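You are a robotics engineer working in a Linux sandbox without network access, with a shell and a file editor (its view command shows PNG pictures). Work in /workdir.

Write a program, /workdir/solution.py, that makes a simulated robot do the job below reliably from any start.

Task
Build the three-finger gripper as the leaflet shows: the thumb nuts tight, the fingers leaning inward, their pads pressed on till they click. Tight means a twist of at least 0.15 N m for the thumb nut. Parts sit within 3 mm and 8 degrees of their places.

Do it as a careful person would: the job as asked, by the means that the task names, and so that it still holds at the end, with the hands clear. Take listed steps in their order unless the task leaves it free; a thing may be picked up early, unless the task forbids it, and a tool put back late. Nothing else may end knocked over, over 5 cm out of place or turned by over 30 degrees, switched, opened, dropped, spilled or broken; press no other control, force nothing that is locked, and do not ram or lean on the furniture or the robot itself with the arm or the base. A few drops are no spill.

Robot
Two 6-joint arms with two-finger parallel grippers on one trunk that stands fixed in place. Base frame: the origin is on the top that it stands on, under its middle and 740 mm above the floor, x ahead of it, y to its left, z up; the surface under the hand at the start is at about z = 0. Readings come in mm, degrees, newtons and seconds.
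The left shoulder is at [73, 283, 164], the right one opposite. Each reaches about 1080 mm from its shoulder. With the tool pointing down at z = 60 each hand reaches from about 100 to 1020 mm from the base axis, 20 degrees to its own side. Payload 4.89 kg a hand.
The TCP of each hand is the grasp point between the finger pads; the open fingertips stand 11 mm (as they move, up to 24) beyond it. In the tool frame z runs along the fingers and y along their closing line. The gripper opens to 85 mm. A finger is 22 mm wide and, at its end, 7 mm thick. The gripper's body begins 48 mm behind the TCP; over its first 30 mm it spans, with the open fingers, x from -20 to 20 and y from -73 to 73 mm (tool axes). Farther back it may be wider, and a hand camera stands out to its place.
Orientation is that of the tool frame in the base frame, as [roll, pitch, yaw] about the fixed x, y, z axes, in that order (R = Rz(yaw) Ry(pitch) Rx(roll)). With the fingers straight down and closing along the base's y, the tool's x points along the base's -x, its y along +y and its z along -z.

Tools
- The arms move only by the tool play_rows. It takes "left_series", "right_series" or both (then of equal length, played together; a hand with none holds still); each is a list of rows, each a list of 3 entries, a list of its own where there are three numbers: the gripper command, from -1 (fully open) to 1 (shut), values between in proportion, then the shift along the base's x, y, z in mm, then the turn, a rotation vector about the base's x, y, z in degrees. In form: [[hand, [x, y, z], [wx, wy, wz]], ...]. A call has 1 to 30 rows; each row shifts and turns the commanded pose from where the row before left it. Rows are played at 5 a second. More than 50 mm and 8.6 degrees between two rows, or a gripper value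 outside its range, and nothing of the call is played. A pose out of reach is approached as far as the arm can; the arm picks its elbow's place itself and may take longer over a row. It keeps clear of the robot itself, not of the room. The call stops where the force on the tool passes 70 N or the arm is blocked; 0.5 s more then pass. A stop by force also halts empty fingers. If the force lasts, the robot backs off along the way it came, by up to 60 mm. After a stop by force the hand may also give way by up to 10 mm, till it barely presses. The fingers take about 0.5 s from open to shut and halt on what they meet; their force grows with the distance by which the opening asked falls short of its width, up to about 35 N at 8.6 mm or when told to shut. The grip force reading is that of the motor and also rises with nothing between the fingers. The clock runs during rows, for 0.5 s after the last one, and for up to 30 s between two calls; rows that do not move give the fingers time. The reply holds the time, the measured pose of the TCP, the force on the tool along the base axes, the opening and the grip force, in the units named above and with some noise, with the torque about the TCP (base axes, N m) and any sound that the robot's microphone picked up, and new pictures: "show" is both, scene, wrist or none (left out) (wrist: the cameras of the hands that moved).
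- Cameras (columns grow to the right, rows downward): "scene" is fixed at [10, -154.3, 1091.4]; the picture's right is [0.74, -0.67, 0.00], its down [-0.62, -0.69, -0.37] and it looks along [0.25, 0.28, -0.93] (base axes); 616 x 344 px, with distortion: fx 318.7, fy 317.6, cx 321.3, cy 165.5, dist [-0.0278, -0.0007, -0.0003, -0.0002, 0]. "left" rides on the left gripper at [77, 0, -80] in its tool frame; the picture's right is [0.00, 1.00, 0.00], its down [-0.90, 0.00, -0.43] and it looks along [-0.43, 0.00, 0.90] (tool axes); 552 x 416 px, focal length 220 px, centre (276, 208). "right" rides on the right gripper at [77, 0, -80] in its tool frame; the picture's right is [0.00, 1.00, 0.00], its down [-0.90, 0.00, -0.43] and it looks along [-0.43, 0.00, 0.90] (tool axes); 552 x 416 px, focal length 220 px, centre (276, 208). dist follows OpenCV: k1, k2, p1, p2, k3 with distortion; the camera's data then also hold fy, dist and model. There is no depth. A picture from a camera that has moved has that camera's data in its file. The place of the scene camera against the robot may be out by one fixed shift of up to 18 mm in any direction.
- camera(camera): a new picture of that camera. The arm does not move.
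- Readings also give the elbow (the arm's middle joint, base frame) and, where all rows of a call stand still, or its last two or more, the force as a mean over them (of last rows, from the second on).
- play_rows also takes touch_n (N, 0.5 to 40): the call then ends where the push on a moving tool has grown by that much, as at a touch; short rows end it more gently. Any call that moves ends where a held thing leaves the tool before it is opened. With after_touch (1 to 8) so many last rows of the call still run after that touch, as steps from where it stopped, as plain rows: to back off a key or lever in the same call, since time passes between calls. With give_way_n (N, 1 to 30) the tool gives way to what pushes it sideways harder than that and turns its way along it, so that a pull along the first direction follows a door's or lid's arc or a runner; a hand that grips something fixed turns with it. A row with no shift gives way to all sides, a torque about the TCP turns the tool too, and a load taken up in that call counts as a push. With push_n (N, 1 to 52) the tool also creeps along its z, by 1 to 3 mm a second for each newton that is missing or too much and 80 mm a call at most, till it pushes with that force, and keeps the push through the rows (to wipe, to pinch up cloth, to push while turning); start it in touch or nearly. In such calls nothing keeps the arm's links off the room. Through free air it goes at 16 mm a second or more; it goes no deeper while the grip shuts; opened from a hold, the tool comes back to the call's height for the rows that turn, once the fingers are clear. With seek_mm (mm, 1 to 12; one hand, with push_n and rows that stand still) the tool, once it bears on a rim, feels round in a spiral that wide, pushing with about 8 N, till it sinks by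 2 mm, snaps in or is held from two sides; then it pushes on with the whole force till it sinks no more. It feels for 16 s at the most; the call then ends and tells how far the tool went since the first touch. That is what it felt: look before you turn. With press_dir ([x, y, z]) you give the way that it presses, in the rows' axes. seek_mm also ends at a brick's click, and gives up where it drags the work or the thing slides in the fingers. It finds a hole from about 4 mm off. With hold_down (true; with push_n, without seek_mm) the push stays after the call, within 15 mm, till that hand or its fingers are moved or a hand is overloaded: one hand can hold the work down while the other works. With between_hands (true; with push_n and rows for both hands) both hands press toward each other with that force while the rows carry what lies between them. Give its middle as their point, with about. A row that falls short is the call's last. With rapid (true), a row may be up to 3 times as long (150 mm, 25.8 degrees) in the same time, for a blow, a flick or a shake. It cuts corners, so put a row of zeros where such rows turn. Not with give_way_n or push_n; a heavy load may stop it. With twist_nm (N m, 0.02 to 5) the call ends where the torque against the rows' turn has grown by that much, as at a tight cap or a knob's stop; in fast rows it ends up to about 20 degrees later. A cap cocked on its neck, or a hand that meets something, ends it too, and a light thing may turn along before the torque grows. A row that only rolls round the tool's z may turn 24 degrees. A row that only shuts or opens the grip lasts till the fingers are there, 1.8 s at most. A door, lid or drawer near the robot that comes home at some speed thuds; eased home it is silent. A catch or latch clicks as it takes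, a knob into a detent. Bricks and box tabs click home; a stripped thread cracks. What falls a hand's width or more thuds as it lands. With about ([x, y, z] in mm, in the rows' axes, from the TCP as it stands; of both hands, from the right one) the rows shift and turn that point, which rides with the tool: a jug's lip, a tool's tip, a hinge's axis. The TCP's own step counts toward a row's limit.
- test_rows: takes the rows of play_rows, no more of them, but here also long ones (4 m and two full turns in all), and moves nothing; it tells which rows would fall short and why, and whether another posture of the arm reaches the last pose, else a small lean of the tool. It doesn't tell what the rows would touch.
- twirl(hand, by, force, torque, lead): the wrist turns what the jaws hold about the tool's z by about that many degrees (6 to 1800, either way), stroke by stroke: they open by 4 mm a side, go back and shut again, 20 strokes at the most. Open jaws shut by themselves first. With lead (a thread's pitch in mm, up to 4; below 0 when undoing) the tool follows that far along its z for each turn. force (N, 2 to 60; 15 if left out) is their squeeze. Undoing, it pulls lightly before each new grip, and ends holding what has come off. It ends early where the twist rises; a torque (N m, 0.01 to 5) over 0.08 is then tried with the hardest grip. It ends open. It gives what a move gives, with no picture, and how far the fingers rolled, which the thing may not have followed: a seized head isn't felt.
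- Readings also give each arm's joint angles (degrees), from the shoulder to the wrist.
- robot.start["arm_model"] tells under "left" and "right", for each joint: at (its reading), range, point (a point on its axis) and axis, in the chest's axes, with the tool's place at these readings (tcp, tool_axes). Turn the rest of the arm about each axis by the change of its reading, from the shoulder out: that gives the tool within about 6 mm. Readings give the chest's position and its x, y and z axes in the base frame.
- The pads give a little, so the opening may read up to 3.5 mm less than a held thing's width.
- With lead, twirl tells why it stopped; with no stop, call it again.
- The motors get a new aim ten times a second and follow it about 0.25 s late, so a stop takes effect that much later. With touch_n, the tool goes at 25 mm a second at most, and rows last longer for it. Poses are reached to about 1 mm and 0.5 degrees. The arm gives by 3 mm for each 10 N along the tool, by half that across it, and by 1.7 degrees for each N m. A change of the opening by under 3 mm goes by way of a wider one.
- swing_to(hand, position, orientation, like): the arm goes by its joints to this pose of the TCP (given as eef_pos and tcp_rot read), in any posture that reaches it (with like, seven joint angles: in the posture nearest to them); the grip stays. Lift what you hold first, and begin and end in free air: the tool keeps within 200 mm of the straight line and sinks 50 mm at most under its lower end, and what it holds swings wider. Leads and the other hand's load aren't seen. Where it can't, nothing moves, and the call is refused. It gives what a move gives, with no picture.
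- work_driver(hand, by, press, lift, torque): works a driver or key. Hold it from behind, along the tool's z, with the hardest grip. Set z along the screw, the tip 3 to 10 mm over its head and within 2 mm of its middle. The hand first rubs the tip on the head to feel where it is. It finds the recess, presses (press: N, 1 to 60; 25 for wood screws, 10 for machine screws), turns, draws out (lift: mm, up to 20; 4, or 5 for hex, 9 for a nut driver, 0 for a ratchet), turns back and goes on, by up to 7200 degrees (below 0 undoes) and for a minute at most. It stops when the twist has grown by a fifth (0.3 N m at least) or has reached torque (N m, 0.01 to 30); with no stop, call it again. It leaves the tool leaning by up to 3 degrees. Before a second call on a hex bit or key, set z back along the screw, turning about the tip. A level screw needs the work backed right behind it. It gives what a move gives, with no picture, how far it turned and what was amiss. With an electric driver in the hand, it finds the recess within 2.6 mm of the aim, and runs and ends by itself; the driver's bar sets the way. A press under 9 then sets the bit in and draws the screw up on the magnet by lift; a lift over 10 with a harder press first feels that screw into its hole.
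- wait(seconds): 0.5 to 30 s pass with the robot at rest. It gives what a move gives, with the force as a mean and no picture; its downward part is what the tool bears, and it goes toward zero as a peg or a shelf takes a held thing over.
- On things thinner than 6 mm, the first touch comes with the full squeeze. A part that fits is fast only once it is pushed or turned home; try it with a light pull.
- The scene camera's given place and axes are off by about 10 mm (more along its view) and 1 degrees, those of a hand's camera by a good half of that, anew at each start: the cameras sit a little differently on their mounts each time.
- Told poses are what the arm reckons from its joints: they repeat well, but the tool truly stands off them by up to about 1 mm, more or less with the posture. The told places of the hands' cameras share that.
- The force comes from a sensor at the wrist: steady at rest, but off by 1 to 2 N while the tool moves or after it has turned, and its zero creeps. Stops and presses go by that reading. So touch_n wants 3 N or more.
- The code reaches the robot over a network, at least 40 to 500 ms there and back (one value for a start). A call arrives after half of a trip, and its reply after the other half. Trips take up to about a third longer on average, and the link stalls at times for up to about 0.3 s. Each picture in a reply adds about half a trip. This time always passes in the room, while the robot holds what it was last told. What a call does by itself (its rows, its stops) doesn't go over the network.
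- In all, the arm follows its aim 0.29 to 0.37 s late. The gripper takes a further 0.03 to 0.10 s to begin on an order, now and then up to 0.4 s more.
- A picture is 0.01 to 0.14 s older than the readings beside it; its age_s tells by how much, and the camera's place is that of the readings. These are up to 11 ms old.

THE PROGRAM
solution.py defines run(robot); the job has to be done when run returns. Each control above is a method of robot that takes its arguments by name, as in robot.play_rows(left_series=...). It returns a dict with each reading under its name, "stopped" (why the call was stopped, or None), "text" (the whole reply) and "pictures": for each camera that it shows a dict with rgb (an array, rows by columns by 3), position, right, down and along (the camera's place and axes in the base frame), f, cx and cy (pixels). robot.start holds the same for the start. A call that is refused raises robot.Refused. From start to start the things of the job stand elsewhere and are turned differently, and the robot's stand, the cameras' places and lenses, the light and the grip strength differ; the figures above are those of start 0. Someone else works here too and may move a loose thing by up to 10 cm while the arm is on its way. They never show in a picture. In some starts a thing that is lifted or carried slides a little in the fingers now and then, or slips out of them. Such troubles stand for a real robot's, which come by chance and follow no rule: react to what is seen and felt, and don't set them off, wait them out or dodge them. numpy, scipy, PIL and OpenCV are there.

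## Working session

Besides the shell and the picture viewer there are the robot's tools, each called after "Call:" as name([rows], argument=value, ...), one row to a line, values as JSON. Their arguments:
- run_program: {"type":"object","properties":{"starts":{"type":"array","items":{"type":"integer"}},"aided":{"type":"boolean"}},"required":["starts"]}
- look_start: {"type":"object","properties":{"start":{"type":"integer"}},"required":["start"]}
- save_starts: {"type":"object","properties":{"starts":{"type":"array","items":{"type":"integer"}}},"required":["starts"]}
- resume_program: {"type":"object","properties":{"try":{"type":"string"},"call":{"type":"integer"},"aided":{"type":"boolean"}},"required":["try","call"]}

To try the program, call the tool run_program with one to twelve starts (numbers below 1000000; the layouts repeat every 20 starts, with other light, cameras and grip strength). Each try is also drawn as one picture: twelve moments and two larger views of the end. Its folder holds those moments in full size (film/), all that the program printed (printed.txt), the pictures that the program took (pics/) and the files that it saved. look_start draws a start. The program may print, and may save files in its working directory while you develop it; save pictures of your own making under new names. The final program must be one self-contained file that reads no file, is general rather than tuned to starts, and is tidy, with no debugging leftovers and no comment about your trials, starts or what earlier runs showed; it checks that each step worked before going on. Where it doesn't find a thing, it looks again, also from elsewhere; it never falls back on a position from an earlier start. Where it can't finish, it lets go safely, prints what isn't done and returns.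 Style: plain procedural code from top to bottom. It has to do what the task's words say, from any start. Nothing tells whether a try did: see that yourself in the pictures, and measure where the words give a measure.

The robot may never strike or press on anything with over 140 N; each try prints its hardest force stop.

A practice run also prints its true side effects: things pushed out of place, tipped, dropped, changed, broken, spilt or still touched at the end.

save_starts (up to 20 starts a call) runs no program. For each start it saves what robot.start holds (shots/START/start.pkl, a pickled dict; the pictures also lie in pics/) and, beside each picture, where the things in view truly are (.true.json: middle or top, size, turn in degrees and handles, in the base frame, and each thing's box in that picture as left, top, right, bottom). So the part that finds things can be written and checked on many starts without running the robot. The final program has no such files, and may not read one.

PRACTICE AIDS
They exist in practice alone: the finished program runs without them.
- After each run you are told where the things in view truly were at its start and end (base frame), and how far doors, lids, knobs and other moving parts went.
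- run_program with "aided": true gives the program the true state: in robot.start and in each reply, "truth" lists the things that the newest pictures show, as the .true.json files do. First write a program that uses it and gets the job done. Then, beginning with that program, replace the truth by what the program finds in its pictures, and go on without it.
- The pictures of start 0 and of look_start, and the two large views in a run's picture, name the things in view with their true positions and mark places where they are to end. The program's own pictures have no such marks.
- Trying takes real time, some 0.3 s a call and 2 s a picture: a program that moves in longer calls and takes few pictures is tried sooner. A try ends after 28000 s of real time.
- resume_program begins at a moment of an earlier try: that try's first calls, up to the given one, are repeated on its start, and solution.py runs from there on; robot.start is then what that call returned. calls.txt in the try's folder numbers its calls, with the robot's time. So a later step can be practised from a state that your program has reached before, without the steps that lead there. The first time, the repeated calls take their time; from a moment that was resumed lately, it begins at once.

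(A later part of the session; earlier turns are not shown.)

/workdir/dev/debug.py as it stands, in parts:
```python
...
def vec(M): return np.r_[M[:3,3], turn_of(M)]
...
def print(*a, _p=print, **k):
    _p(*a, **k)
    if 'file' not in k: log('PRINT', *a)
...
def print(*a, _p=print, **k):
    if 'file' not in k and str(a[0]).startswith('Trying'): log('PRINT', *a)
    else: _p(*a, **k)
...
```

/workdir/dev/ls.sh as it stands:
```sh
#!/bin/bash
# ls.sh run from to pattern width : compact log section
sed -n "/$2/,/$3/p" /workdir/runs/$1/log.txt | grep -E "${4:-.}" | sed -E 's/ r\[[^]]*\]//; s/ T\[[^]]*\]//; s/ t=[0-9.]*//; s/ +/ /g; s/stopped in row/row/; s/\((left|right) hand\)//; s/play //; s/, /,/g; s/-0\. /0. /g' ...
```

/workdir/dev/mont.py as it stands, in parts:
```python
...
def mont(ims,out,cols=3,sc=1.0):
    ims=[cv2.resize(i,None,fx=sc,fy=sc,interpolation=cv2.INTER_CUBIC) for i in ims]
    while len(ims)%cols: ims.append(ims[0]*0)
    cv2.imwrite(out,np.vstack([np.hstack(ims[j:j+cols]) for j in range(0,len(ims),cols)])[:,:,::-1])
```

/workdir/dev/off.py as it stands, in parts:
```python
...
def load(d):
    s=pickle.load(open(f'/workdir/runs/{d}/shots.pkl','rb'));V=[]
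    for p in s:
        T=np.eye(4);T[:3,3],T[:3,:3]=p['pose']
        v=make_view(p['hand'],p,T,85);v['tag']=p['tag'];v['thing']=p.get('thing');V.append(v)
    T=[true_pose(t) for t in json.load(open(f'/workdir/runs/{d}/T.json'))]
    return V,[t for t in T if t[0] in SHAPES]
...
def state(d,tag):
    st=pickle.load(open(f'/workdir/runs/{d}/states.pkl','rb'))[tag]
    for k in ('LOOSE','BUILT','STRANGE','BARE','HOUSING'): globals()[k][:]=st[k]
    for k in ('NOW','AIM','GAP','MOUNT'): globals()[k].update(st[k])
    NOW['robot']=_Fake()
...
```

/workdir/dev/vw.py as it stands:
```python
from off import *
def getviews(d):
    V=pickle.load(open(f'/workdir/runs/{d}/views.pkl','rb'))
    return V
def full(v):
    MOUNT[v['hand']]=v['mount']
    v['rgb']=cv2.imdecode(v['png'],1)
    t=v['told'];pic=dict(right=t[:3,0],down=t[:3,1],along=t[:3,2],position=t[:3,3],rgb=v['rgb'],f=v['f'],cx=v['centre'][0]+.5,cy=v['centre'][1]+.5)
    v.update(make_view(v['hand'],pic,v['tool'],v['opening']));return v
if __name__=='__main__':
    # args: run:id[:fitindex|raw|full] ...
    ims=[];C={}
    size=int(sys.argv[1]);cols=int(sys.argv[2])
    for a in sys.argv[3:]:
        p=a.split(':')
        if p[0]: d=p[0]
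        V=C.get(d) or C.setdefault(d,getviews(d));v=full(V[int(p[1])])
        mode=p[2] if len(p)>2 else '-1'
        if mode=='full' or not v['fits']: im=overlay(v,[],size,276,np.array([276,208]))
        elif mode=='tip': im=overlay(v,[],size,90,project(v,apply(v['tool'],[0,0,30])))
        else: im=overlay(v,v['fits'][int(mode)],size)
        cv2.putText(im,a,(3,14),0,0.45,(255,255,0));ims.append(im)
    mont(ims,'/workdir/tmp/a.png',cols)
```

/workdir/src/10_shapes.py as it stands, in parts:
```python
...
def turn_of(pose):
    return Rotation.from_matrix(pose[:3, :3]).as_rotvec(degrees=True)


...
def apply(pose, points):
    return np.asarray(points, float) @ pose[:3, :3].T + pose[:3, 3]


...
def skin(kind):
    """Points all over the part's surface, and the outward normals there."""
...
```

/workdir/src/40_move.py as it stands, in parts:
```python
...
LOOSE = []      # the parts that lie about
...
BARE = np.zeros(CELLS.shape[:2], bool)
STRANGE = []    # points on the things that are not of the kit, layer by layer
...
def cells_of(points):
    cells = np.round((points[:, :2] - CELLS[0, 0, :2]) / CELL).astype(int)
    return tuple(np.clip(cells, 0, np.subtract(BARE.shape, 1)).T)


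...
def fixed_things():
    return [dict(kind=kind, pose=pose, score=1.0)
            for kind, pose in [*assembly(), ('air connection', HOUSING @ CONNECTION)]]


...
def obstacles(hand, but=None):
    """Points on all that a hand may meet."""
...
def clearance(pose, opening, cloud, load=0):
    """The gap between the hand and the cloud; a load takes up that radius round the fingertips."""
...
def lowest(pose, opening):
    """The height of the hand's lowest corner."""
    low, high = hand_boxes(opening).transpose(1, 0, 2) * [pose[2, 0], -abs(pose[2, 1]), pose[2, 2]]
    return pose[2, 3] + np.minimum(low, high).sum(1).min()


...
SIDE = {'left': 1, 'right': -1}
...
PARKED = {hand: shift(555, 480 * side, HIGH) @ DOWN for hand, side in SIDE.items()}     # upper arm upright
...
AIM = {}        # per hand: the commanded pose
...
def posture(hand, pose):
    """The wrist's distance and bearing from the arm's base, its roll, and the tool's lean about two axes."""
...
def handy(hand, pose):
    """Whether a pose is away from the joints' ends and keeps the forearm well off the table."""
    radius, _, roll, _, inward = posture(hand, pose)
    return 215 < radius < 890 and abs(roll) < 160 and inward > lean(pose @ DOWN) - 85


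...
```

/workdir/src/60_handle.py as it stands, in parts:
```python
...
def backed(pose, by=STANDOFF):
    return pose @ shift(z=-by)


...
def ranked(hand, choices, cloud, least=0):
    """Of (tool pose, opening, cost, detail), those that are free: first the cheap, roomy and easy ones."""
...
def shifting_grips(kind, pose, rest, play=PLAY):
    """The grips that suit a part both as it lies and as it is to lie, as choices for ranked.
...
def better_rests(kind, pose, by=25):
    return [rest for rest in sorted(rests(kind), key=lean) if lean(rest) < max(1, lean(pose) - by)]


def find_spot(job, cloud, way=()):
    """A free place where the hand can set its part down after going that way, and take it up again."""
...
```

Call:
run_program(starts=[21,22,24,25,26,28,29,30,31,33,38], aided=true)

```text
start 21: the program ran to its end; ended at 1372 s after 780 calls; force stops 0; side effects: none; picture: runs/025_start21/film.png
truly, at the start (base frame, mm): gripper housing middle [327.0, 25.0, 35.0], turned -158.0 degrees; cylinder liner middle [387.0, 290.0, 14.0], turned -129.0 degrees; piston middle [454.0, 83.0, 26.0], turned 89.0 degrees; wedge cone middle [462.0, -44.0, 12.0], turned 51.0 degrees; cover plate middle [474.0, -171.0, 10.0], turned -62.0 degrees; sliding jaw middle [204.0, 119.0, 16.0], turned 116.0 degrees; gripper finger middle [460.0, 417.0, 26.0], turned -164.0 degrees; sliding jaw middle [219.0, 348.0, 16.0], turned -77.0 degrees; gripper finger middle [264.0, 375.0, 26.0], turned 173.0 degrees; sliding jaw middle [482.0, 16.0, 16.0], turned 43.0 degrees; gripper finger middle [476.0, 352.0, 26.0], turned 166.0 degrees; thumb nut middle [368.0, -355.0, 9.0], turned -179.0 degrees; finger pad middle [228.0, -294.0, 10.0], turned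 97.0 degrees; thumb nut middle [251.0, -393.0, 9.0], turned -41.0 degrees; finger pad middle [473.0, -347.0, 10.0], turned -42.0 degrees; thumb nut middle [432.0, -269.0, 9.0], turned -141.0 degrees
truly, at the end (base frame, mm): gripper housing middle [325.0, 24.0, 35.0], turned -159.0 degrees; piston middle [341.0, 28.0, 38.0], turned 80.0 degrees; wedge cone middle [341.0, 28.0, 52.0], turned 71.0 degrees; cover plate middle [348.0, 36.0, 62.0], turned -39.0 degrees; gripper finger middle [327.0, 64.0, 85.0], turned -159.0 degrees; sliding jaw middle [328.0, 61.0, 56.0], turned -159.0 degrees; gripper finger middle [317.0, -1.0, 85.0], turned -39.0 degrees; gripper finger middle [378.0, 22.0, 85.0], turned 81.0 degrees; thumb nut middle [357.0, -13.0, 66.0], turned -126.0 degrees; finger pad middle [330.0, 55.0, 111.0], turned 149.0 degrees; thumb nut middle [297.0, 35.0, 66.0], turned -18.0 degrees; finger pad middle [368.0, 24.0, 111.0], turned 10.0 degrees; thumb nut middle [368.0, 63.0, 66.0], turned -117.0 degrees; finger pad middle [323.0, 6.0, 111.0], turned -85.0 degrees; parts bin middle [668.0, 520.0, 63.0], turned -90.0 degrees; magnifying glass middle [688.0, -520.0, 9.0], turned -70.0 degrees

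start 22: the program ran to its end; ended at 1558 s after 888 calls; force stops 0; side effects: none; picture: runs/025_start22/film.png
truly, at the start (base frame, mm): gripper housing middle [155.0, -193.0, 35.0], turned 39.0 degrees; cylinder liner middle [207.0, 120.0, 14.0], turned 47.0 degrees; piston middle [552.0, 294.0, 26.0], turned -117.0 degrees; wedge cone middle [300.0, 110.0, 12.0], turned -84.0 degrees; cover plate middle [421.0, -219.0, 10.0], turned -89.0 degrees; sliding jaw middle [268.0, -13.0, 16.0], turned -121.0 degrees; gripper finger middle [194.0, 280.0, 26.0], turned 3.0 degrees; sliding jaw middle [437.0, 130.0, 16.0], turned 108.0 degrees; gripper finger middle [441.0, 17.0, 26.0], turned 6.0 degrees; sliding jaw middle [365.0, 141.0, 16.0], turned 60.0 degrees; gripper finger middle [599.0, 118.0, 26.0], turned 161.0 degrees; thumb nut middle [412.0, -335.0, 9.0], turned -135.0 degrees; finger pad middle [339.0, -224.0, 10.0], turned 15.0 degrees; thumb nut middle [231.0, -419.0, 9.0], turned -119.0 degrees; finger pad middle [463.0, -345.0, 10.0], turned 151.0 degrees; thumb nut middle [317.0, -351.0, 9.0], turned 31.0 degrees
truly, at the end (base frame, mm): gripper housing middle [213.0, -98.0, 35.0], turned 17.0 degrees; piston middle [198.0, -101.0, 38.0], turned 81.0 degrees; wedge cone middle [197.0, -101.0, 52.0], turned -117.0 degrees; cover plate middle [207.0, -104.0, 62.0], turned -103.0 degrees; sliding jaw middle [208.0, -134.0, 56.0], turned 17.0 degrees; gripper finger middle [160.0, -92.0, 85.0], turned -103.0 degrees; gripper finger middle [209.0, -137.0, 85.0], turned 17.0 degrees; sliding jaw middle [221.0, -75.0, 56.0], turned 137.0 degrees; gripper finger middle [223.0, -73.0, 85.0], turned 137.0 degrees; thumb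 nut middle [167.0, -133.0, 66.0], turned -84.0 degrees; finger pad middle [169.0, -94.0, 111.0], turned 62.0 degrees; thumb nut middle [184.0, -59.0, 66.0], turned -155.0 degrees; finger pad middle [216.0, -80.0, 111.0], turned -161.0 degrees; thumb nut middle [240.0, -110.0, 66.0], turned 23.0 degrees; finger pad middle [206.0, -127.0, 111.0], turned 86.0 degrees; parts bin middle [668.0, 420.0, 63.0], turned -90.0 degrees

start 24: the program ran to its end; ended at 1663 s after 2354 calls; force stops 0; side effects: none; picture: runs/025_start24/film.png
truly, at the start (base frame, mm): gripper housing middle [341.0, -107.0, 35.0], turned -97.0 degrees; cylinder liner middle [209.0, 52.0, 14.0], turned -142.0 degrees; piston middle [442.0, 308.0, 26.0], turned -97.0 degrees; wedge cone middle [405.0, 135.0, 12.0], turned -10.0 degrees; cover plate middle [188.0, -76.0, 10.0], turned -82.0 degrees; sliding jaw middle [503.0, 327.0, 16.0], turned -27.0 degrees; gripper finger middle [189.0, 240.0, 26.0], turned 2.0 degrees; sliding jaw middle [260.0, 429.0, 16.0], turned -54.0 degrees; gripper finger middle [497.0, 57.0, 26.0], turned -39.0 degrees; sliding jaw middle [557.0, 200.0, 16.0], turned 24.0 degrees; gripper finger middle [125.0, 52.0, 26.0], turned -92.0 degrees; thumb nut middle [481.0, 105.0, 9.0], turned -175.0 degrees; finger pad middle [149.0, -286.0, 10.0], turned -105.0 degrees; thumb nut middle [222.0, -307.0, 9.0], turned 99.0 degrees; finger pad middle [484.0, -139.0, 10.0], turned 74.0 degrees; thumb nut middle [513.0, -233.0, 9.0], turned 162.0 degrees
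truly, at the end (base frame, mm): gripper housing middle [341.0, -110.0, 35.0], turned -100.0 degrees; wedge cone middle [347.0, -95.0, 52.0], turned -50.0 degrees; cover plate middle [357.0, -97.0, 62.0], turned -101.0 degrees; sliding jaw middle [358.0, -127.0, 56.0], turned 20.0 degrees; gripper finger middle [307.0, -87.0, 85.0], turned -101.0 degrees; sliding jaw middle [312.0, -88.0, 56.0], turned -100.0 degrees; gripper finger middle [554.0, 43.0, 8.0], turned 100.0 degrees; sliding jaw middle [369.0, -68.0, 56.0], turned 140.0 degrees; gripper finger middle [360.0, -131.0, 85.0], turned 20.0 degrees; thumb nut middle [389.0, -102.0, 66.0], turned 178.0 degrees; finger pad middle [149.0, -286.0, 10.0], turned -105.0 degrees; thumb nut middle [331.0, -53.0, 66.0], turned 122.0 degrees; finger pad middle [484.0, -139.0, 10.0], turned 74.0 degrees; thumb nut middle [318.0, -128.0, 66.0], turned -146.0 degrees; finger pad middle [398.0, -301.0, 10.0], turned -70.0 degrees; parts bin middle [668.0, 520.0, 63.0], turned -90.0 degrees
Not done: no finger could be fitted. Still to be fitted: finger, pad, pad, pad

start 25: the program ran to its end; ended at 1530 s after 893 calls; force stops 0; side effects: none; picture: runs/025_start25/film.png
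truly, at the start (base frame, mm): gripper housing middle [286.0, 44.0, 35.0], turned -91.0 degrees; cylinder liner middle [367.0, -92.0, 14.0], turned 151.0 degrees; piston middle [386.0, -1.0, 26.0], turned 136.0 degrees; wedge cone middle [362.0, 365.0, 12.0], turned 60.0 degrees; cover plate middle [398.0, -340.0, 10.0], turned 133.0 degrees; sliding jaw middle [136.0, 14.0, 16.0], turned 46.0 degrees; gripper finger middle [189.0, 231.0, 26.0], turned -126.0 degrees; sliding jaw middle [203.0, 155.0, 16.0], turned -8.0 degrees; gripper finger middle [265.0, 459.0, 26.0], turned -7.0 degrees; sliding jaw middle [208.0, 354.0, 16.0], turned 46.0 degrees; gripper finger middle [279.0, 166.0, 26.0], turned 147.0 degrees; thumb nut middle [169.0, -135.0, 9.0], turned -42.0 degrees; finger pad middle [184.0, -381.0, 10.0], turned 178.0 degrees; thumb nut middle [232.0, -77.0, 9.0], turned -154.0 degrees; finger pad middle [455.0, -111.0, 10.0], turned 120.0 degrees; thumb nut middle [300.0, -146.0, 9.0], turned 138.0 degrees
truly, at the end (base frame, mm): gripper housing middle [284.0, 45.0, 35.0], turned -98.0 degrees; wedge cone middle [289.0, 60.0, 52.0], turned 53.0 degrees; cover plate middle [282.0, 52.0, 62.0], turned 143.0 degrees; sliding jaw middle [310.0, 88.0, 56.0], turned 143.0 degrees; gripper finger middle [251.0, 65.0, 85.0], turned -98.0 degrees; gripper finger middle [312.0, 90.0, 85.0], turned 143.0 degrees; sliding jaw middle [254.0, 65.0, 56.0], turned -98.0 degrees; gripper finger middle [303.0, 25.0, 85.0], turned 22.0 degrees; thumb nut middle [271.0, 101.0, 66.0], turned -21.0 degrees; finger pad middle [306.0, 82.0, 111.0], turned 23.0 degrees; thumb nut middle [332.0, 55.0, 66.0], turned 170.0 degrees; finger pad middle [300.0, 33.0, 111.0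], turned 88.0 degrees; thumb nut middle [261.0, 25.0, 66.0], turned 130.0 degrees; finger pad middle [260.0, 63.0, 111.0], turned 169.0 degrees; parts bin middle [618.0, 570.0, 63.0], turned -90.0 degrees; magnifying glass middle [638.0, -470.0, 9.0], turned -70.0 degrees

start 26: the program ran to its end; ended at 1229 s after 698 calls; force stops 0; side effects: none; picture: runs/025_start26/film.png
truly, at the start (base frame, mm): gripper housing middle [483.0, -59.0, 35.0], turned 86.0 degrees; cylinder liner middle [224.0, -120.0, 14.0], turned 95.0 degrees; piston middle [530.0, 133.0, 26.0], turned -159.0 degrees; wedge cone middle [245.0, 53.0, 12.0], turned 96.0 degrees; cover plate middle [459.0, -331.0, 10.0], turned -74.0 degrees; sliding jaw middle [434.0, 48.0, 16.0], turned -65.0 degrees; gripper finger middle [370.0, 0.0, 26.0], turned 40.0 degrees; sliding jaw middle [438.0, 152.0, 16.0], turned -1.0 degrees; gripper finger middle [568.0, 222.0, 26.0], turned 102.0 degrees; sliding jaw middle [243.0, 157.0, 16.0], turned 114.0 degrees; gripper finger middle [448.0, 223.0, 26.0], turned -63.0 degrees; thumb nut middle [415.0, -524.0, 9.0], turned -29.0 degrees; finger pad middle [284.0, -124.0, 10.0], turned -74.0 degrees; thumb nut middle [230.0, -228.0, 9.0], turned 152.0 degrees; finger pad middle [356.0, -290.0, 10.0], turned 142.0 degrees; thumb nut middle [373.0, -76.0, 9.0], turned 149.0 degrees
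truly, at the end (base frame, mm): gripper housing middle [485.0, -57.0, 35.0], turned 86.0 degrees; piston middle [482.0, -73.0, 38.0], turned -163.0 degrees; wedge cone middle [482.0, -73.0, 52.0], turned 91.0 degrees; cover plate middle [488.0, -63.0, 62.0], turned -35.0 degrees; sliding jaw middle [516.0, -76.0, 56.0], turned 86.0 degrees; gripper finger middle [465.0, -37.0, 85.0], turned -155.0 degrees; sliding jaw middle [462.0, -102.0, 56.0], turned -34.0 degrees; gripper finger middle [519.0, -76.0, 85.0], turned 86.0 degrees; sliding jaw middle [466.0, -41.0, 56.0], turned -155.0 degrees; gripper finger middle [460.0, -104.0, 85.0], turned -34.0 degrees; thumb nut middle [506.0, -36.0, 66.0], turned 2.0 degrees; finger pad middle [468.0, -45.0, 111.0], turned -80.0 degrees; thumb nut middle [500.0, -112.0, 66.0], turned 32.0 degrees; finger pad middle [509.0, -75.0, 111.0], turned 137.0 degrees; thumb nut middle [438.0, -69.0, 66.0], turned -178.0 degrees; finger pad middle [466.0, -96.0, 111.0], turned 34.0 degrees

start 28: the program ran to its end; ended at 1337 s after 763 calls; force stops 0; side effects: none; picture: runs/025_start28/film.png
truly, at the start (base frame, mm): gripper housing middle [397.0, -52.0, 35.0], turned -154.0 degrees; cylinder liner middle [192.0, 167.0, 14.0], turned -151.0 degrees; piston middle [206.0, 34.0, 26.0], turned 11.0 degrees; wedge cone middle [186.0, -106.0, 12.0], turned 175.0 degrees; cover plate middle [495.0, -431.0, 10.0], turned 162.0 degrees; gripper finger middle [318.0, 237.0, 26.0], turned 99.0 degrees; sliding jaw middle [337.0, 125.0, 16.0], turned -113.0 degrees; gripper finger middle [403.0, 169.0, 26.0], turned 4.0 degrees; sliding jaw middle [517.0, 360.0, 16.0], turned -40.0 degrees; gripper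 finger middle [263.0, 170.0, 26.0], turned -81.0 degrees; thumb nut middle [282.0, -219.0, 9.0], turned 84.0 degrees; finger pad middle [528.0, -57.0, 10.0], turned -160.0 degrees; thumb nut middle [373.0, -191.0, 9.0], turned 149.0 degrees; finger pad middle [557.0, -200.0, 10.0], turned 172.0 degrees; thumb nut middle [169.0, -207.0, 9.0], turned -22.0 degrees; finger pad middle [608.0, -212.0, 10.0], turned -2.0 degrees
truly, at the end (base frame, mm): gripper housing middle [399.0, -53.0, 35.0], turned -155.0 degrees; piston middle [414.0, -48.0, 38.0], turned 36.0 degrees; wedge cone middle [414.0, -47.0, 52.0], turned -161.0 degrees; cover plate middle [419.0, -58.0, 62.0], turned -155.0 degrees; sliding jaw middle [394.0, -76.0, 56.0], turned -35.0 degrees; gripper finger middle [392.0, -79.0, 85.0], turned -35.0 degrees; sliding jaw middle [449.0, -51.0, 56.0], turned 85.0 degrees; gripper finger middle [453.0, -51.0, 85.0], turned 85.0 degrees; sliding jaw middle [400.0, -16.0, 56.0], turned -155.0 degrees; gripper finger middle [398.0, -13.0, 85.0], turned -155.0 degrees; thumb nut middle [439.0, -12.0, 66.0], turned 56.0 degrees; finger pad middle [443.0, -50.0, 111.0], turned 165.0 degrees; thumb nut middle [371.0, -44.0, 66.0], turned 121.0 degrees; finger pad middle [402.0, -21.0, 111.0], turned 168.0 degrees; thumb nut middle [433.0, -88.0, 66.0], turned 39.0 degrees; finger pad middle [398.0, -71.0, 111.0], turned -7.0 degrees

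start 29: the program ran to its end; ended at 1129 s after 716 calls; force stops 0; side effects: none; picture: runs/025_start29/film.png
truly, at the start (base frame, mm): gripper housing middle [357.0, -27.0, 35.0], turned -118.0 degrees; cylinder liner middle [31.0, 254.0, 14.0], turned 54.0 degrees; piston middle [253.0, 328.0, 26.0], turned -76.0 degrees; sliding jaw middle [402.0, 142.0, 16.0], turned -121.0 degrees; gripper finger middle [372.0, 371.0, 26.0], turned 113.0 degrees; gripper finger middle [333.0, 132.0, 26.0], turned 11.0 degrees; sliding jaw middle [230.0, 157.0, 16.0], turned -90.0 degrees; gripper finger middle [520.0, 120.0, 26.0], turned 100.0 degrees; thumb nut middle [245.0, -35.0, 9.0], turned -79.0 degrees; finger pad middle [227.0, -222.0, 10.0], turned -117.0 degrees; thumb nut middle [403.0, -149.0, 9.0], turned 161.0 degrees; finger pad middle [431.0, -218.0, 10.0], turned -162.0 degrees; thumb nut middle [568.0, -261.0, 9.0], turned 175.0 degrees; leaflet middle [651.0, 1.0, 133.0], turned -91.0 degrees; parts bin middle [618.0, 520.0, 63.0], turned -90.0 degrees
truly, at the end (base frame, mm): gripper housing middle [356.0, -25.0, 35.0], turned -118.0 degrees; piston middle [366.0, -11.0, 38.0], turned 136.0 degrees; wedge cone middle [366.0, -11.0, 52.0], turned -101.0 degrees; cover plate middle [365.0, -1.0, 62.0], turned 1.0 degrees; gripper finger middle [332.0, 5.0, 85.0], turned -118.0 degrees; gripper finger middle [366.0, -50.0, 85.0], turned 2.0 degrees; gripper finger middle [398.0, 8.0, 85.0], turned 122.0 degrees; thumb nut middle [404.0, -33.0, 66.0], turned -156.0 degrees; finger pad middle [366.0, -41.0, 111.0], turned -117.0 degrees; thumb nut middle [364.0, 32.0, 66.0], turned 143.0 degrees; finger pad middle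 [389.0, 2.0, 111.0], turned -129.0 degrees; thumb nut middle [328.0, -35.0, 66.0], turned 157.0 degrees; finger pad middle [340.0, 1.0, 111.0], turned 41.0 degrees; parts bin middle [618.0, 520.0, 63.0], turned -90.0 degrees; magnifying glass middle [638.0, -520.0, 9.0], turned -70.0 degrees

start 30: the program ran to its end; ended at 1234 s after 817 calls; force stops 0; side effects: none; picture: runs/025_start30/film.png
truly, at the start (base frame, mm): gripper housing middle [240.0, 43.0, 35.0], turned -59.0 degrees; cylinder liner middle [413.0, 304.0, 14.0], turned 100.0 degrees; piston middle [458.0, 431.0, 26.0], turned 123.0 degrees; wedge cone middle [375.0, 27.0, 12.0], turned 51.0 degrees; cover plate middle [298.0, -404.0, 10.0], turned -129.0 degrees; sliding jaw middle [377.0, 87.0, 16.0], turned 145.0 degrees; gripper finger middle [529.0, 375.0, 26.0], turned 40.0 degrees; sliding jaw middle [353.0, 302.0, 16.0], turned 37.0 degrees; gripper finger middle [439.0, 221.0, 26.0], turned -78.0 degrees; sliding jaw middle [500.0, 24.0, 16.0], turned -4.0 degrees; gripper finger middle [387.0, 140.0, 26.0], turned 171.0 degrees; thumb nut middle [488.0, 127.0, 9.0], turned 105.0 degrees; finger pad middle [248.0, -95.0, 10.0], turned -4.0 degrees; thumb nut middle [216.0, -247.0, 9.0], turned -104.0 degrees; finger pad middle [391.0, -57.0, 10.0], turned 8.0 degrees; thumb nut middle [587.0, -273.0, 9.0], turned -108.0 degrees
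truly, at the end (base frame, mm): gripper housing middle [240.0, 44.0, 35.0], turned -60.0 degrees; piston middle [233.0, 59.0, 38.0], turned 35.0 degrees; wedge cone middle [233.0, 59.0, 52.0], turned 38.0 degrees; cover plate middle [242.0, 64.0, 62.0], turned -59.0 degrees; sliding jaw middle [203.0, 42.0, 56.0], turned -60.0 degrees; gripper finger middle [200.0, 40.0, 85.0], turned -60.0 degrees; sliding jaw middle [264.0, 42.0, 56.0], turned 60.0 degrees; gripper finger middle [233.0, 97.0, 85.0], turned -180.0 degrees; sliding jaw middle [233.0, 94.0, 56.0], turned -180.0 degrees; gripper finger middle [266.0, 40.0, 85.0], turned 60.0 degrees; thumb nut middle [195.0, 81.0, 66.0], turned 108.0 degrees; finger pad middle [258.0, 45.0, 111.0], turned -3.0 degrees; thumb nut middle [233.0, 15.0, 66.0], turned -179.0 degrees; finger pad middle [233.0, 87.0, 111.0], turned 69.0 degrees; thumb nut middle [271.0, 81.0, 66.0], turned -162.0 degrees; finger pad middle [209.0, 45.0, 111.0], turned -54.0 degrees

start 31: the program ran to its end; ended at 1210 s after 764 calls; force stops 0; side effects: none; picture: runs/025_start31/film.png
truly, at the start (base frame, mm): gripper housing middle [257.0, 26.0, 35.0], turned 111.0 degrees; cylinder liner middle [242.0, 367.0, 14.0], turned 131.0 degrees; piston middle [435.0, 195.0, 26.0], turned 49.0 degrees; cover plate middle [473.0, -41.0, 10.0], turned -150.0 degrees; sliding jaw middle [328.0, 209.0, 16.0], turned -157.0 degrees; gripper finger middle [355.0, 269.0, 26.0], turned 16.0 degrees; sliding jaw middle [293.0, 485.0, 16.0], turned -128.0 degrees; gripper finger middle [320.0, 351.0, 26.0], turned 123.0 degrees; sliding jaw middle [512.0, 309.0, 16.0], turned -144.0 degrees; gripper finger middle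 [177.0, 217.0, 26.0], turned 14.0 degrees; thumb nut middle [514.0, 172.0, 9.0], turned 84.0 degrees; finger pad middle [423.0, -130.0, 10.0], turned 154.0 degrees; thumb nut middle [267.0, -240.0, 9.0], turned -157.0 degrees; finger pad middle [329.0, -221.0, 10.0], turned 88.0 degrees; thumb nut middle [366.0, -56.0, 9.0], turned -91.0 degrees; finger pad middle [370.0, -13.0, 10.0], turned 156.0 degrees
truly, at the end (base frame, mm): gripper housing middle [258.0, 26.0, 35.0], turned 111.0 degrees; piston middle [262.0, 9.0, 38.0], turned 9.0 degrees; wedge cone middle [262.0, 9.0, 52.0], turned -99.0 degrees; cover plate middle [270.0, 3.0, 62.0], turned -129.0 degrees; sliding jaw middle [295.0, 22.0, 56.0], turned 111.0 degrees; gripper finger middle [256.0, -27.0, 85.0], turned -9.0 degrees; sliding jaw middle [235.0, 32.0, 56.0], turned -129.0 degrees; gripper finger middle [297.0, 23.0, 85.0], turned 111.0 degrees; sliding jaw middle [256.0, -25.0, 56.0], turned -9.0 degrees; gripper finger middle [232.0, 34.0, 85.0], turned -129.0 degrees; thumb nut middle [296.0, -18.0, 66.0], turned 18.0 degrees; finger pad middle [288.0, 20.0, 111.0], turned 143.0 degrees; thumb nut middle [269.0, 53.0, 66.0], turned -145.0 degrees; finger pad middle [240.0, 28.0, 111.0], turned 137.0 degrees; thumb nut middle [221.0, -6.0, 66.0], turned 176.0 degrees; finger pad middle [257.0, -18.0, 111.0], turned 86.0 degrees

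start 33: the program ran to its end; ended at 1868 s after 1122 calls; force stops 0; side effects: none; picture: runs/025_start33/film.png
truly, at the start (base frame, mm): gripper housing middle [203.0, -355.0, 35.0], turned 174.0 degrees; cylinder liner middle [248.0, 299.0, 14.0], turned 151.0 degrees; piston middle [471.0, 89.0, 26.0], turned -149.0 degrees; wedge cone middle [179.0, 12.0, 12.0], turned -170.0 degrees; cover plate middle [410.0, -260.0, 10.0], turned -11.0 degrees; sliding jaw middle [384.0, 174.0, 16.0], turned 107.0 degrees; gripper finger middle [317.0, 363.0, 26.0], turned -10.0 degrees; sliding jaw middle [306.0, -2.0, 16.0], turned 111.0 degrees; gripper finger middle [190.0, 89.0, 26.0], turned 135.0 degrees; sliding jaw middle [360.0, 96.0, 16.0], turned -176.0 degrees; gripper finger middle [401.0, 445.0, 26.0], turned 28.0 degrees; thumb nut middle [474.0, -407.0, 9.0], turned 25.0 degrees; finger pad middle [397.0, 13.0, 10.0], turned 180.0 degrees; thumb nut middle [410.0, 96.0, 9.0], turned -127.0 degrees; finger pad middle [460.0, -124.0, 10.0], turned -123.0 degrees; thumb nut middle [110.0, -169.0, 9.0], turned 82.0 degrees
truly, at the end (base frame, mm): gripper housing middle [367.0, -441.0, 35.0], turned 162.0 degrees; piston middle [382.0, -449.0, 38.0], turned 162.0 degrees; wedge cone middle [382.0, -448.0, 52.0], turned 141.0 degrees; cover plate middle [392.0, -446.0, 62.0], turned -78.0 degrees; gripper finger middle [345.0, -456.0, 85.0], turned -78.0 degrees; gripper finger middle [394.0, -411.0, 85.0], turned 162.0 degrees; gripper finger middle [407.0, -477.0, 85.0], turned 42.0 degrees; thumb nut middle [368.0, -490.0, 66.0], turned -169.0 degrees; finger pad middle [391.0, -419.0, 111.0], turned 132.0 degrees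; thumb nut middle [425.0, -439.0, 66.0], turned 131.0 degrees; finger pad middle [355.0, -454.0, 111.0], turned -143.0 degrees; thumb nut middle [353.0, -415.0, 66.0], turned -23.0 degrees; finger pad middle [400.0, -469.0, 111.0], turned -126.0 degrees; parts bin middle [668.0, 520.0, 63.0], turned -90.0 degrees; magnifying glass middle [688.0, -520.0, 9.0], turned -70.0 degrees

start 38: the program ran to its end; ended at 1489 s after 864 calls; force stops 0; side effects: none; picture: runs/025_start38/film.png
truly, at the start (base frame, mm): cylinder liner middle [252.0, 1.0, 14.0], turned 171.0 degrees; piston middle [426.0, -14.0, 26.0], turned -27.0 degrees; wedge cone middle [211.0, 151.0, 12.0], turned 87.0 degrees; cover plate middle [439.0, -387.0, 10.0], turned 69.0 degrees; sliding jaw middle [346.0, 82.0, 16.0], turned 135.0 degrees; gripper finger middle [447.0, 146.0, 26.0], turned 26.0 degrees; sliding jaw middle [362.0, 268.0, 16.0], turned 83.0 degrees; gripper finger middle [423.0, 255.0, 26.0], turned 30.0 degrees; sliding jaw middle [501.0, 124.0, 16.0], turned 109.0 degrees; gripper finger middle [243.0, 203.0, 26.0], turned -58.0 degrees; thumb nut middle [480.0, -272.0, 9.0], turned 17.0 degrees; finger pad middle [337.0, -165.0, 10.0], turned -17.0 degrees; finger pad middle [212.0, -195.0, 10.0], turned -164.0 degrees; thumb nut middle [288.0, -123.0, 9.0], turned 156.0 degrees; finger pad middle [377.0, -91.0, 10.0], turned -172.0 degrees; leaflet middle [637.0, -69.0, 133.0], turned -91.0 degrees
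truly, at the end (base frame, mm): gripper housing middle [201.0, -90.0, 35.0], turned -2.0 degrees; piston middle [185.0, -87.0, 38.0], turned 2.0 degrees; wedge cone middle [185.0, -87.0, 52.0], turned 86.0 degrees; cover plate middle [175.0, -92.0, 62.0], turned 118.0 degrees; gripper finger middle [151.0, -67.0, 85.0], turned -121.0 degrees; gripper finger middle [218.0, -70.0, 85.0], turned 118.0 degrees; sliding jaw middle [215.0, -71.0, 56.0], turned 118.0 degrees; gripper finger middle [184.0, -125.0, 85.0], turned -2.0 degrees; thumb nut middle [186.0, -43.0, 66.0], turned 48.0 degrees; finger pad middle [209.0, -74.0, 111.0], turned -20.0 degrees; thumb nut middle [146.0, -108.0, 66.0], turned 135.0 degrees; finger pad middle [159.0, -72.0, 111.0], turned 165.0 degrees; thumb nut middle [222.0, -110.0, 66.0], turned 95.0 degrees; finger pad middle [184.0, -115.0, 111.0], turned -113.0 degrees; parts bin middle [618.0, 470.0, 63.0], turned -90.0 degrees; magnifying glass middle [638.0, -570.0, 9.0], turned -70.0 degrees
```

```bash
cd /workdir; python3 dev/st.py 025
```

```text
025_start21|linL P0|pisL|conR|jawL~|jawR h0.9|jawL h-1.8|jawL|plaR i-12 s-12 s0|nutR|nutR~|nutR|nutR h-0.6|finL|finL~|finR h1.2 i-13 s-13 s0|finL|padR~|padR i-8 i-7|padR i1|padR i-8 i-7 i-8 i-8

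025_start22|linL P0|pisL|conL|jawL p-1.6,-0/0.81 h1.1 i-11 s-9 s0|jawR h1.2 i-11 s-7 s0|jawL|plaR i-12 s-12 s0|nutR~|nutL|nutR i-5 s-1 s0|nutR|finL~|finR h1.1|finL|finL|padR i-7 i-7 i-8 i-7 i1|padR~|padL|padR i-8 i-8 i-8 i1

025_start24|linL i-1 P-0|pisL h-0.7|conL|jawL~|jawL i-11 s-5 s0|jawL|jawL i-11 s-6 s0|plaR p-0.8,-8/0.84 i-12 s-12 s0|nutR~|nutL|nutR h0.8|nutL|finL~|finL h-1.1|finL i-13 s-9 s-2|finL DROP[493, 52, 99]|finR~ !was !pa

025_start25|linR P-0|pisR|conL h-0.7|jawL h-0.9|jawL~|jawR h1.2 i-11 s-6 s0|jawL i-10 s-6 s0|plaR|nutR|nutR h-0.9|nutR !was STRAY80/0.16|nutR|finL~|finR p0.1,-0/0.47 h1.2|finL~|finR h0.8 i-12 s-12 s0|finL i-12 s-11 s0|padR~|padR i-8 i-8|padR p-1.6,0/0.63 i-7 i-6|padR i-8 i-7 i-7

025_start26|linR P0|pisL|conL !was|conR|jawL|jawL|jawL h1.0|plaR h-0.6|nutR|nutR h-0.8|nutR h1.0|finR h-0.8|finL|finL|padR i-6 i1|padR h-0.8 i-7 i-7 i-8 i1|padR i1

025_start28|linL h0.9 i-18 s-17 s1 P0|pisL|conR|jawL|jawL~|jawL i-10 s-5 s0|jawL|plaR|nutR|nutR|nutR~|nutR~180>90|nutL~90>0|nutL|finL|finL h-1.2|finL|padR i1|padR i-7 i1|padR h0.7 i-8 i1

025_start29|linL~|linR P-0|pisR|conL !was|conL|jawL h0.7|jawL|jawL|plaR h0.8|nutR|nutR|nutR|finR p-0.3,-0/0.33|finL|finL|padR p-1.6,0/0.66 i1|padR h-0.7 i-7 i-7 i-7 i1|padR p-1.6,-0/0.62 i-6

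025_start30|linL P1|pisL h-0.6|conL !was|conL p-0.1,-0/0.35|jawL|jawL h-0.8 i-11 s-6 s0|jawL h0.8 i-11 s-11 s0|plaR~|plaL|nutR|nutL|nutR~|nutL h-0.7|finL i-11 s-7 s0|finL i-12 s-8 s0|finL|padR i-8|padR i1|padR i-8 i-8 i-1

025_start31|linL~|linL h-1.7 i-6 s-6 s2 P-0|pisL|conL~|conL h0.6|jawL|jawL h-0.7 i-11 s-8 s0|jawL|plaR|nutR !was|nutR h-0.7|nutR|nutL h0.9|finL~|finR h-1.8 i-12 s-7 s0|finL h-0.9|finL h1.1|padR i1|padR i1|padR i1

025_start33|linL~|linR i-18 s-18 s-12 s-12 s-11 (1.2,-1.9,-18) !fingers|linR h0.6 i-18 s-18 s-16 (0.0,0.0,-8) !fingers|linR i-19 s-19 s-12 s-11 s-6 s-6 (2.1,-2.9,-27) !fingers|linR i-18 s-18 s-12 s-12 s-9 (-0.2,-2.5,-17) !fingers|linR i-18 s-18 s2 P0|pisR|conR|jawR h-0.8|jawR|jawR !was|jawR h-0.8 i-12 s-12 s0|plaR h-1.2 i-12 s-12 s1|nutR|nutR|nutR h-2.1 (-2.5,0.5,2) !fingers|nutR !was|nutR h-0.6|finR i-1|finR h1.3 i-1|finL~|finR h-0.8|padR i-7 i2|padR|padR

025_start38|linL i-18 s-18 s-11 s-11 s-10 (0.2,-1.8,-18) !fingers|linR P0|pisR|conL|jawL h1.6|jawL h0.8|jawL|plaR h-0.8|nutR|nutR~|nutL|nutR h0.7|finL h-1.0|finL|finL DROP[222, -66, 143]|finR p-0.0,0/0.3 h1.4 seat0.52|padR i-6 i2|padR i-7 i-6 i-8 i1|padR i1
```

```bash
cd /workdir; dev/ls.sh 025_start24 13finger end 'JOB|SEARCH|confirm f|PRINT' 210 | head -12; dev/ls.sh 025_start24 13finger end 'test' 210 | cut -d' ' -f3- | sed -E 's/[0-9.]+/N/g' | sort | uniq -c | sort -rn | head -5;  dev/ls.sh 025_start28 10nut 11finger 'JOB|SEARCH| confirm n|PRINT' 130 | grep -v fit
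```

```text
 JOB finger left True [494. 52. 0. 0. 0. 57.] [569. -40. 84. 0. 0.] lean 0 0 w 18 34
 confirm finger 1 [-0.27 0.63 0. 0. 0. -6.01] 0.83
 fit confirm finger 1 [96] [-0.01 -0.01 0. 0. 0. -0.2 ] 0.72
 confirm finger 2 [ 0.97 0.03 0. 0. 0. 0. ] 0.82
 fit confirm finger 1 [96,97] [-0.16 -0.18 0. 0. 0. -0.16] 0.66
PRINT Trying again: row 5 : the held thing left the tool.
 SEARCH pad [ 484. -141. 0. 0. 0. 0.] 0.68; finger [552. 16. 10. -94. -8. 7.] 0.85;
 JOB finger right False [ -1. -39. 0. 0. 0. -178.] [316. 103. 14. 4. -15.] lean 0 0 w 6 12
 confirm finger 1 [-1.76 1.86 0. 0. 0. 1.92] 0.28
PRINT Trying again: the finger is not where it was.
 SEARCH finger [ -8. -40. 0. 0. 0. -177.] 0.50;
 SEARCH pad [ 484. -141. 0. 0. 0. 0.] 0.68; finger [552. 16. 10. -94. -9. 8.] 0.86;
    279 test right right hand would fall short: row N,N,N (row N: the arm would meet the robot's body; short by N mm and N degrees; no clear posture reaches the last pose from her
    214 test left left hand would fall short: row N,N,N (row N: the arm would meet the robot's body; short by N mm and N degrees; no clear posture reaches the last pose from here
    134 test right right hand would fall short: row N,N (row N: the arm would meet the robot's body; short by N mm and N degrees; another posture of the arm reaches the last pose)
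    114 test left left hand would fall short: row N,N (row N: the arm would meet the robot's body; short by N mm and N degrees; another posture of the arm reaches the last pose)
    108 test left left hand would fall short: row N,N,N,N (row N: the arm would meet the robot's body; short by N mm and N degrees; no clear posture reaches the last pose from he
 JOB nut right False [ 168. -209. 0. 0. 0. 0.] [296. 56. 1. 0. 15.] lean 0 0 w 20.4 36.4
 confirm nut 1 [1.42 0.64 0. 0. 0. 0. ] 0.85
 confirm nut 2 [ 0.58 -0.06 0. 0. 0. 0. ] 0.83
 SEARCH nut [ 151. -168. 18. 0. 180. -0.] 0.80;
 JOB nut right False [ 151. -168. 18. 0. 180. -0.] [386. 41. -21. 18. 47.] lean 180 90 w 20.4 36.4
 confirm nut 1 [-0.54 -0.46 0. 0. 0. 0. ] 0.62
 confirm nut 2 [ 0.01 0.36 0. 0. 0. 0. ] 0.75
 JOB nut left False [315. 55. 10. 0. 90. 0.] [ 526. -44. -151. -12. 22.] lean 90 0 w 20.4 36.4
 confirm nut 1 [ 0. 4.08 -0.14 -0.56 0. 0. ] 0.85
 confirm nut 2 [ 0. -0.14 -1.05 -0.38 0. 0. ] 0.8
 JOB nut left True [325. 55. 0. 0. 0. 30.] [451. -54. 7. 0. 0.] lean 0 0 w 20.4 36.4
 confirm nut 1 [ 0.97 -0.05 0. 0. 0. 0. ] 0.84
 confirm nut 2 [-0.44 -0.28 0. 0. 0. 0. ] 0.85
```

```bash
cd /workdir; dev/ls.sh 025_start28 10nut 11finger '#' 190 | grep -v test| sed -n '5,10p'; dev/ls.sh 025_start24 13finger end 'test' 250 | sed -n '1p;2p;30p;60p;150p'; cd dev; cat > t20.py <<'E'
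from vw import *
state('025_start24','end')
for h in SIDE: AIM[h]=PARKED[h]
t=[t for t in LOOSE if t['kind']=='finger' and t['pose'][0,3]>500][0]
for play,least in ((16,2),(6,2)):
  for rest in better_rests('finger',t['pose'],-35):
    ch=list(shifting_grips('finger',t['pose'],rest,play))
    for h in SIDE:
        cloud=obstacles(h,t);r=ranked(h,ch,cloud,least)
        if r: print(play,turn_of(rest),h,len(ch),len(r),[(posture(h,p).round().tolist(),j['width'],find_spot(dict(j,hand=h),cloud) is not None) for p,j in r[:2]])
E
python3 t20.py
```

```text
 #467 pic 75 right
 #468 right 2 p[173.7,-205.2,32.9] F[0.0,0.5,0.6] w20.8 f29.5
 #469 right 5 p[188.9,-195.9,100.7] F[-0.7,0.3,0.0] w0.0 f23.2
 #470 right 2 p[188.9,-195.9,100.7] F[-0.4,0.3,0.2] w7.9 f0.0
 #471 right 5 p[204.8,-186.8,168.4] F[-0.4,0.5,0.7] w7.9 f0.1
 #482 right 18 p[189.4,-225.1,190.0] F[-2.9,1.0,2.5] w85.2 f0.1
 #643 test right right hand would fall short: row 9,10,11 (row 9: the arm would meet the robot's body; short by 197.0 mm and 0.0 degrees; no clear posture reaches the last pose from her
 #644 test right right hand would fall short: row 9,10,11 (row 9: the arm would meet the robot's body; short by 197.0 mm and 0.0 degrees; no clear posture reaches the last pose from her
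 #672 test left left hand would fall short: row 9,10,11 (row 9: the arm would meet the robot's body; short by 135.0 mm and 0.0 degrees; no clear posture reaches the last pose from here
 #702 test right right hand would fall short: row 9,10,11 (row 9: the arm would meet the robot's body; short by 96.0 mm and 0.0 degrees; no clear posture reaches the last pose from here
 #792 test right right hand would fall short: row 8,9,10 (row 8: the arm would meet the robot's body; short by 121.0 mm and 0.0 degrees; no clear posture reaches the last pose from here
```

View /workdir/runs/025_start24/film/11_1663s.png

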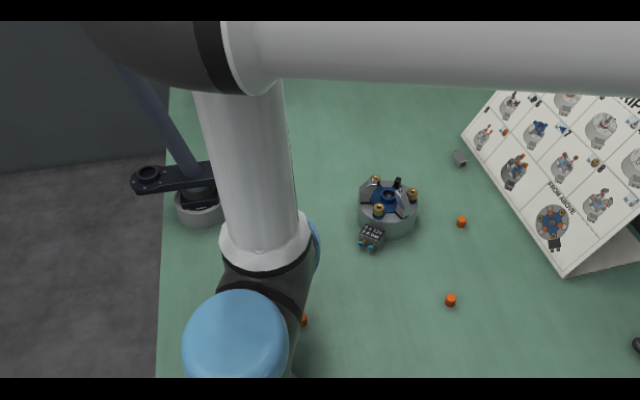

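```bash
cd /workdir/dev; cat > t20.py <<'E'
from vw import *
state('025_start24','end')
for h in SIDE: AIM[h]=PARKED[h]
print([(t['kind'],vec(t['pose'])[:2].round().tolist(),round(t['score'],2)) for t in LOOSE])
t=[t for t in LOOSE if t['kind']=='finger' and t['pose'][0,3]>500][0]
for play,least in ((16,2),(6,2)):
  for rest in better_rests('finger',t['pose'],-35):
    ch=list(shifting_grips('finger',t['pose'],rest,play))
    for h in ['left']:
        cloud=obstacles(h,t)
        print(play,turn_of(rest),h,len(ch),sorted([(round(clearance(p,o,cloud)),round(clearance(backed(p),85,cloud)),bool(handy(h,p)),round(lowest(p,o),1).item(),j['width']) for p,o,c,j in ch])[-2:])
S=np.vstack(STRANGE);S=S[(abs(S[:,1]-40)<3)&(S[:,0]>400)];print([(z,S[S[:,2]==z,0].min().item()) for z in range(5,290,40)])
E
python3 t20.py; grep -o "leaflet.\{0,200\}" ../shots/4/pics/*scene.true.json | head -2; python3 -c "
import json,glob
for f in glob.glob('/workdir/shots/4/**/*.true.json',recursive=True)[:1]:
    d=json.load(open(f));d=d if isinstance(d,list) else d.get('things',d)
    print([t for t in d if 'leaf' in t['name']])"
```

```text
[('pad', [484.0, -141.0], np.float64(0.82)), ('pad', [148.0, -286.0], np.float64(0.78)), ('pad', [397.0, -302.0], np.float64(0.74)), ('finger', [551.0, 16.0], np.float64(0.86))]
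16 [0. 0. 0.] left 3 [(-21, -11, True, 1.9, 17.5), (-17, -13, True, 1.1, 17.5)]
16 [ 0. 74.  0.] left 0 []
16 [ -0. -90.  -0.] left 0 []
16 [94.  0.  0.] left 0 []
16 [-94.  -0.  -0.] left 25 [(-9, -13, True, 2.7, 17.5), (-9, -12, True, 2.4, 17.5)]
16 [  -0. -121.   -0.] left 0 []
6 [0. 0. 0.] left 3 [(-21, -13, True, 3.3, 17.5), (-17, -11, True, 2.8, 17.5)]
6 [ 0. 74.  0.] left 0 []
6 [ -0. -90.  -0.] left 0 []
6 [94.  0.  0.] left 0 []
6 [-94.  -0.  -0.] left 45 [(-10, 0, True, 1.5, 17.5), (-10, 0, True, 1.5, 17.5)]
6 [  -0. -121.   -0.] left 0 []
[(5, 600.0), (45, 600.0), (85, 600.0), (125, 600.0), (165, 600.0), (205, 600.0), (245, 600.0), (285, 600.0)]
[]
```

```bash
cd /workdir/dev; cat > t21.py <<'E'
from vw import *
for d in [g.split('/')[-1] for a in ('024','025') for g in sorted(glob.glob('/workdir/runs/'+a+'*'))]:
    state(d,'1liner');n=int(d.split('start')[1])%20
    T=[t for f in glob.glob(f'/workdir/shots/{n}/pics/*.true.json') for t in (lambda d:d if isinstance(d,list) else d['things'])(json.load(open(f))) if 'leaf' in t['name']]
    S=np.vstack(STRANGE);y=T[0]['centre'][1] if T else 0;S=S[(abs(S[:,1]-y)<3)&(S[:,0]>450)]
    print(d,(T[0]['centre'],T[0]['size'],T[0]['yaw']) if T else '',[S[S[:,2]==z,0].min(initial=999).item() for z in (5,85,165,245)])
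E
python3 t21.py
```

```text
024_start0  [505.0, 520.0, 560.0, 600.0]
024_start12  [595.0, 610.0, 650.0, 690.0]
024_start14  [820.0, 820.0, 820.0, 820.0]
024_start15  [565.0, 580.0, 620.0, 660.0]
024_start16  [540.0, 555.0, 595.0, 635.0]
024_start17  [580.0, 595.0, 635.0, 675.0]
024_start19  [545.0, 560.0, 600.0, 640.0]
024_start3  [595.0, 610.0, 650.0, 690.0]
024_start7  [545.0, 560.0, 600.0, 640.0]
025_start21  [595.0, 610.0, 650.0, 690.0]
025_start22  [815.0, 815.0, 815.0, 815.0]
025_start24  [600.0, 615.0, 655.0, 695.0]
025_start25  [515.0, 530.0, 570.0, 610.0]
025_start26 ([684.0, -108.0, 133.0], [420.0, 193.0, 265.0], -92.0) [595.0, 610.0, 650.0, 690.0]
025_start28  [575.0, 590.0, 630.0, 670.0]
025_start29  [560.0, 575.0, 615.0, 655.0]
025_start30  [575.0, 590.0, 630.0, 670.0]
025_start31  [590.0, 605.0, 645.0, 685.0]
025_start33  [560.0, 575.0, 615.0, 655.0]
025_start38 ([637.0, -69.0, 133.0], [420.0, 193.0, 265.0], -91.0) [545.0, 560.0, 600.0, 640.0]
```

```bash
cd /workdir/dev; cat > mp.py <<'E'
from vw import *
ims=[]
for a in sys.argv[1:]:
    d,tag=(a+':1liner').split(':')[:2];state(d,tag)
    im=np.zeros((*BARE.shape,3),np.uint8);im[BARE]=(0,90,0)
    for L in STRANGE:
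        if len(L): im[cells_of(L)]=(255,255-int(L[0,2]*.85),0)
    for t in fixed_things()+LOOSE: im[cells_of(apply(t['pose'],skin(t['kind'])[0]))]=255
    ims.append(im[::-1,::-1].copy());ims.append(cv2.resize(cv2.imread(f'/workdir/runs/{d}/film/00_0s.png')[...,::-1],im.shape[1::-1]))
mont(ims,'/workdir/tmp/a.png',4)
E
python3 mp.py 024_start14 025_start22
```

```text
(no output)
```

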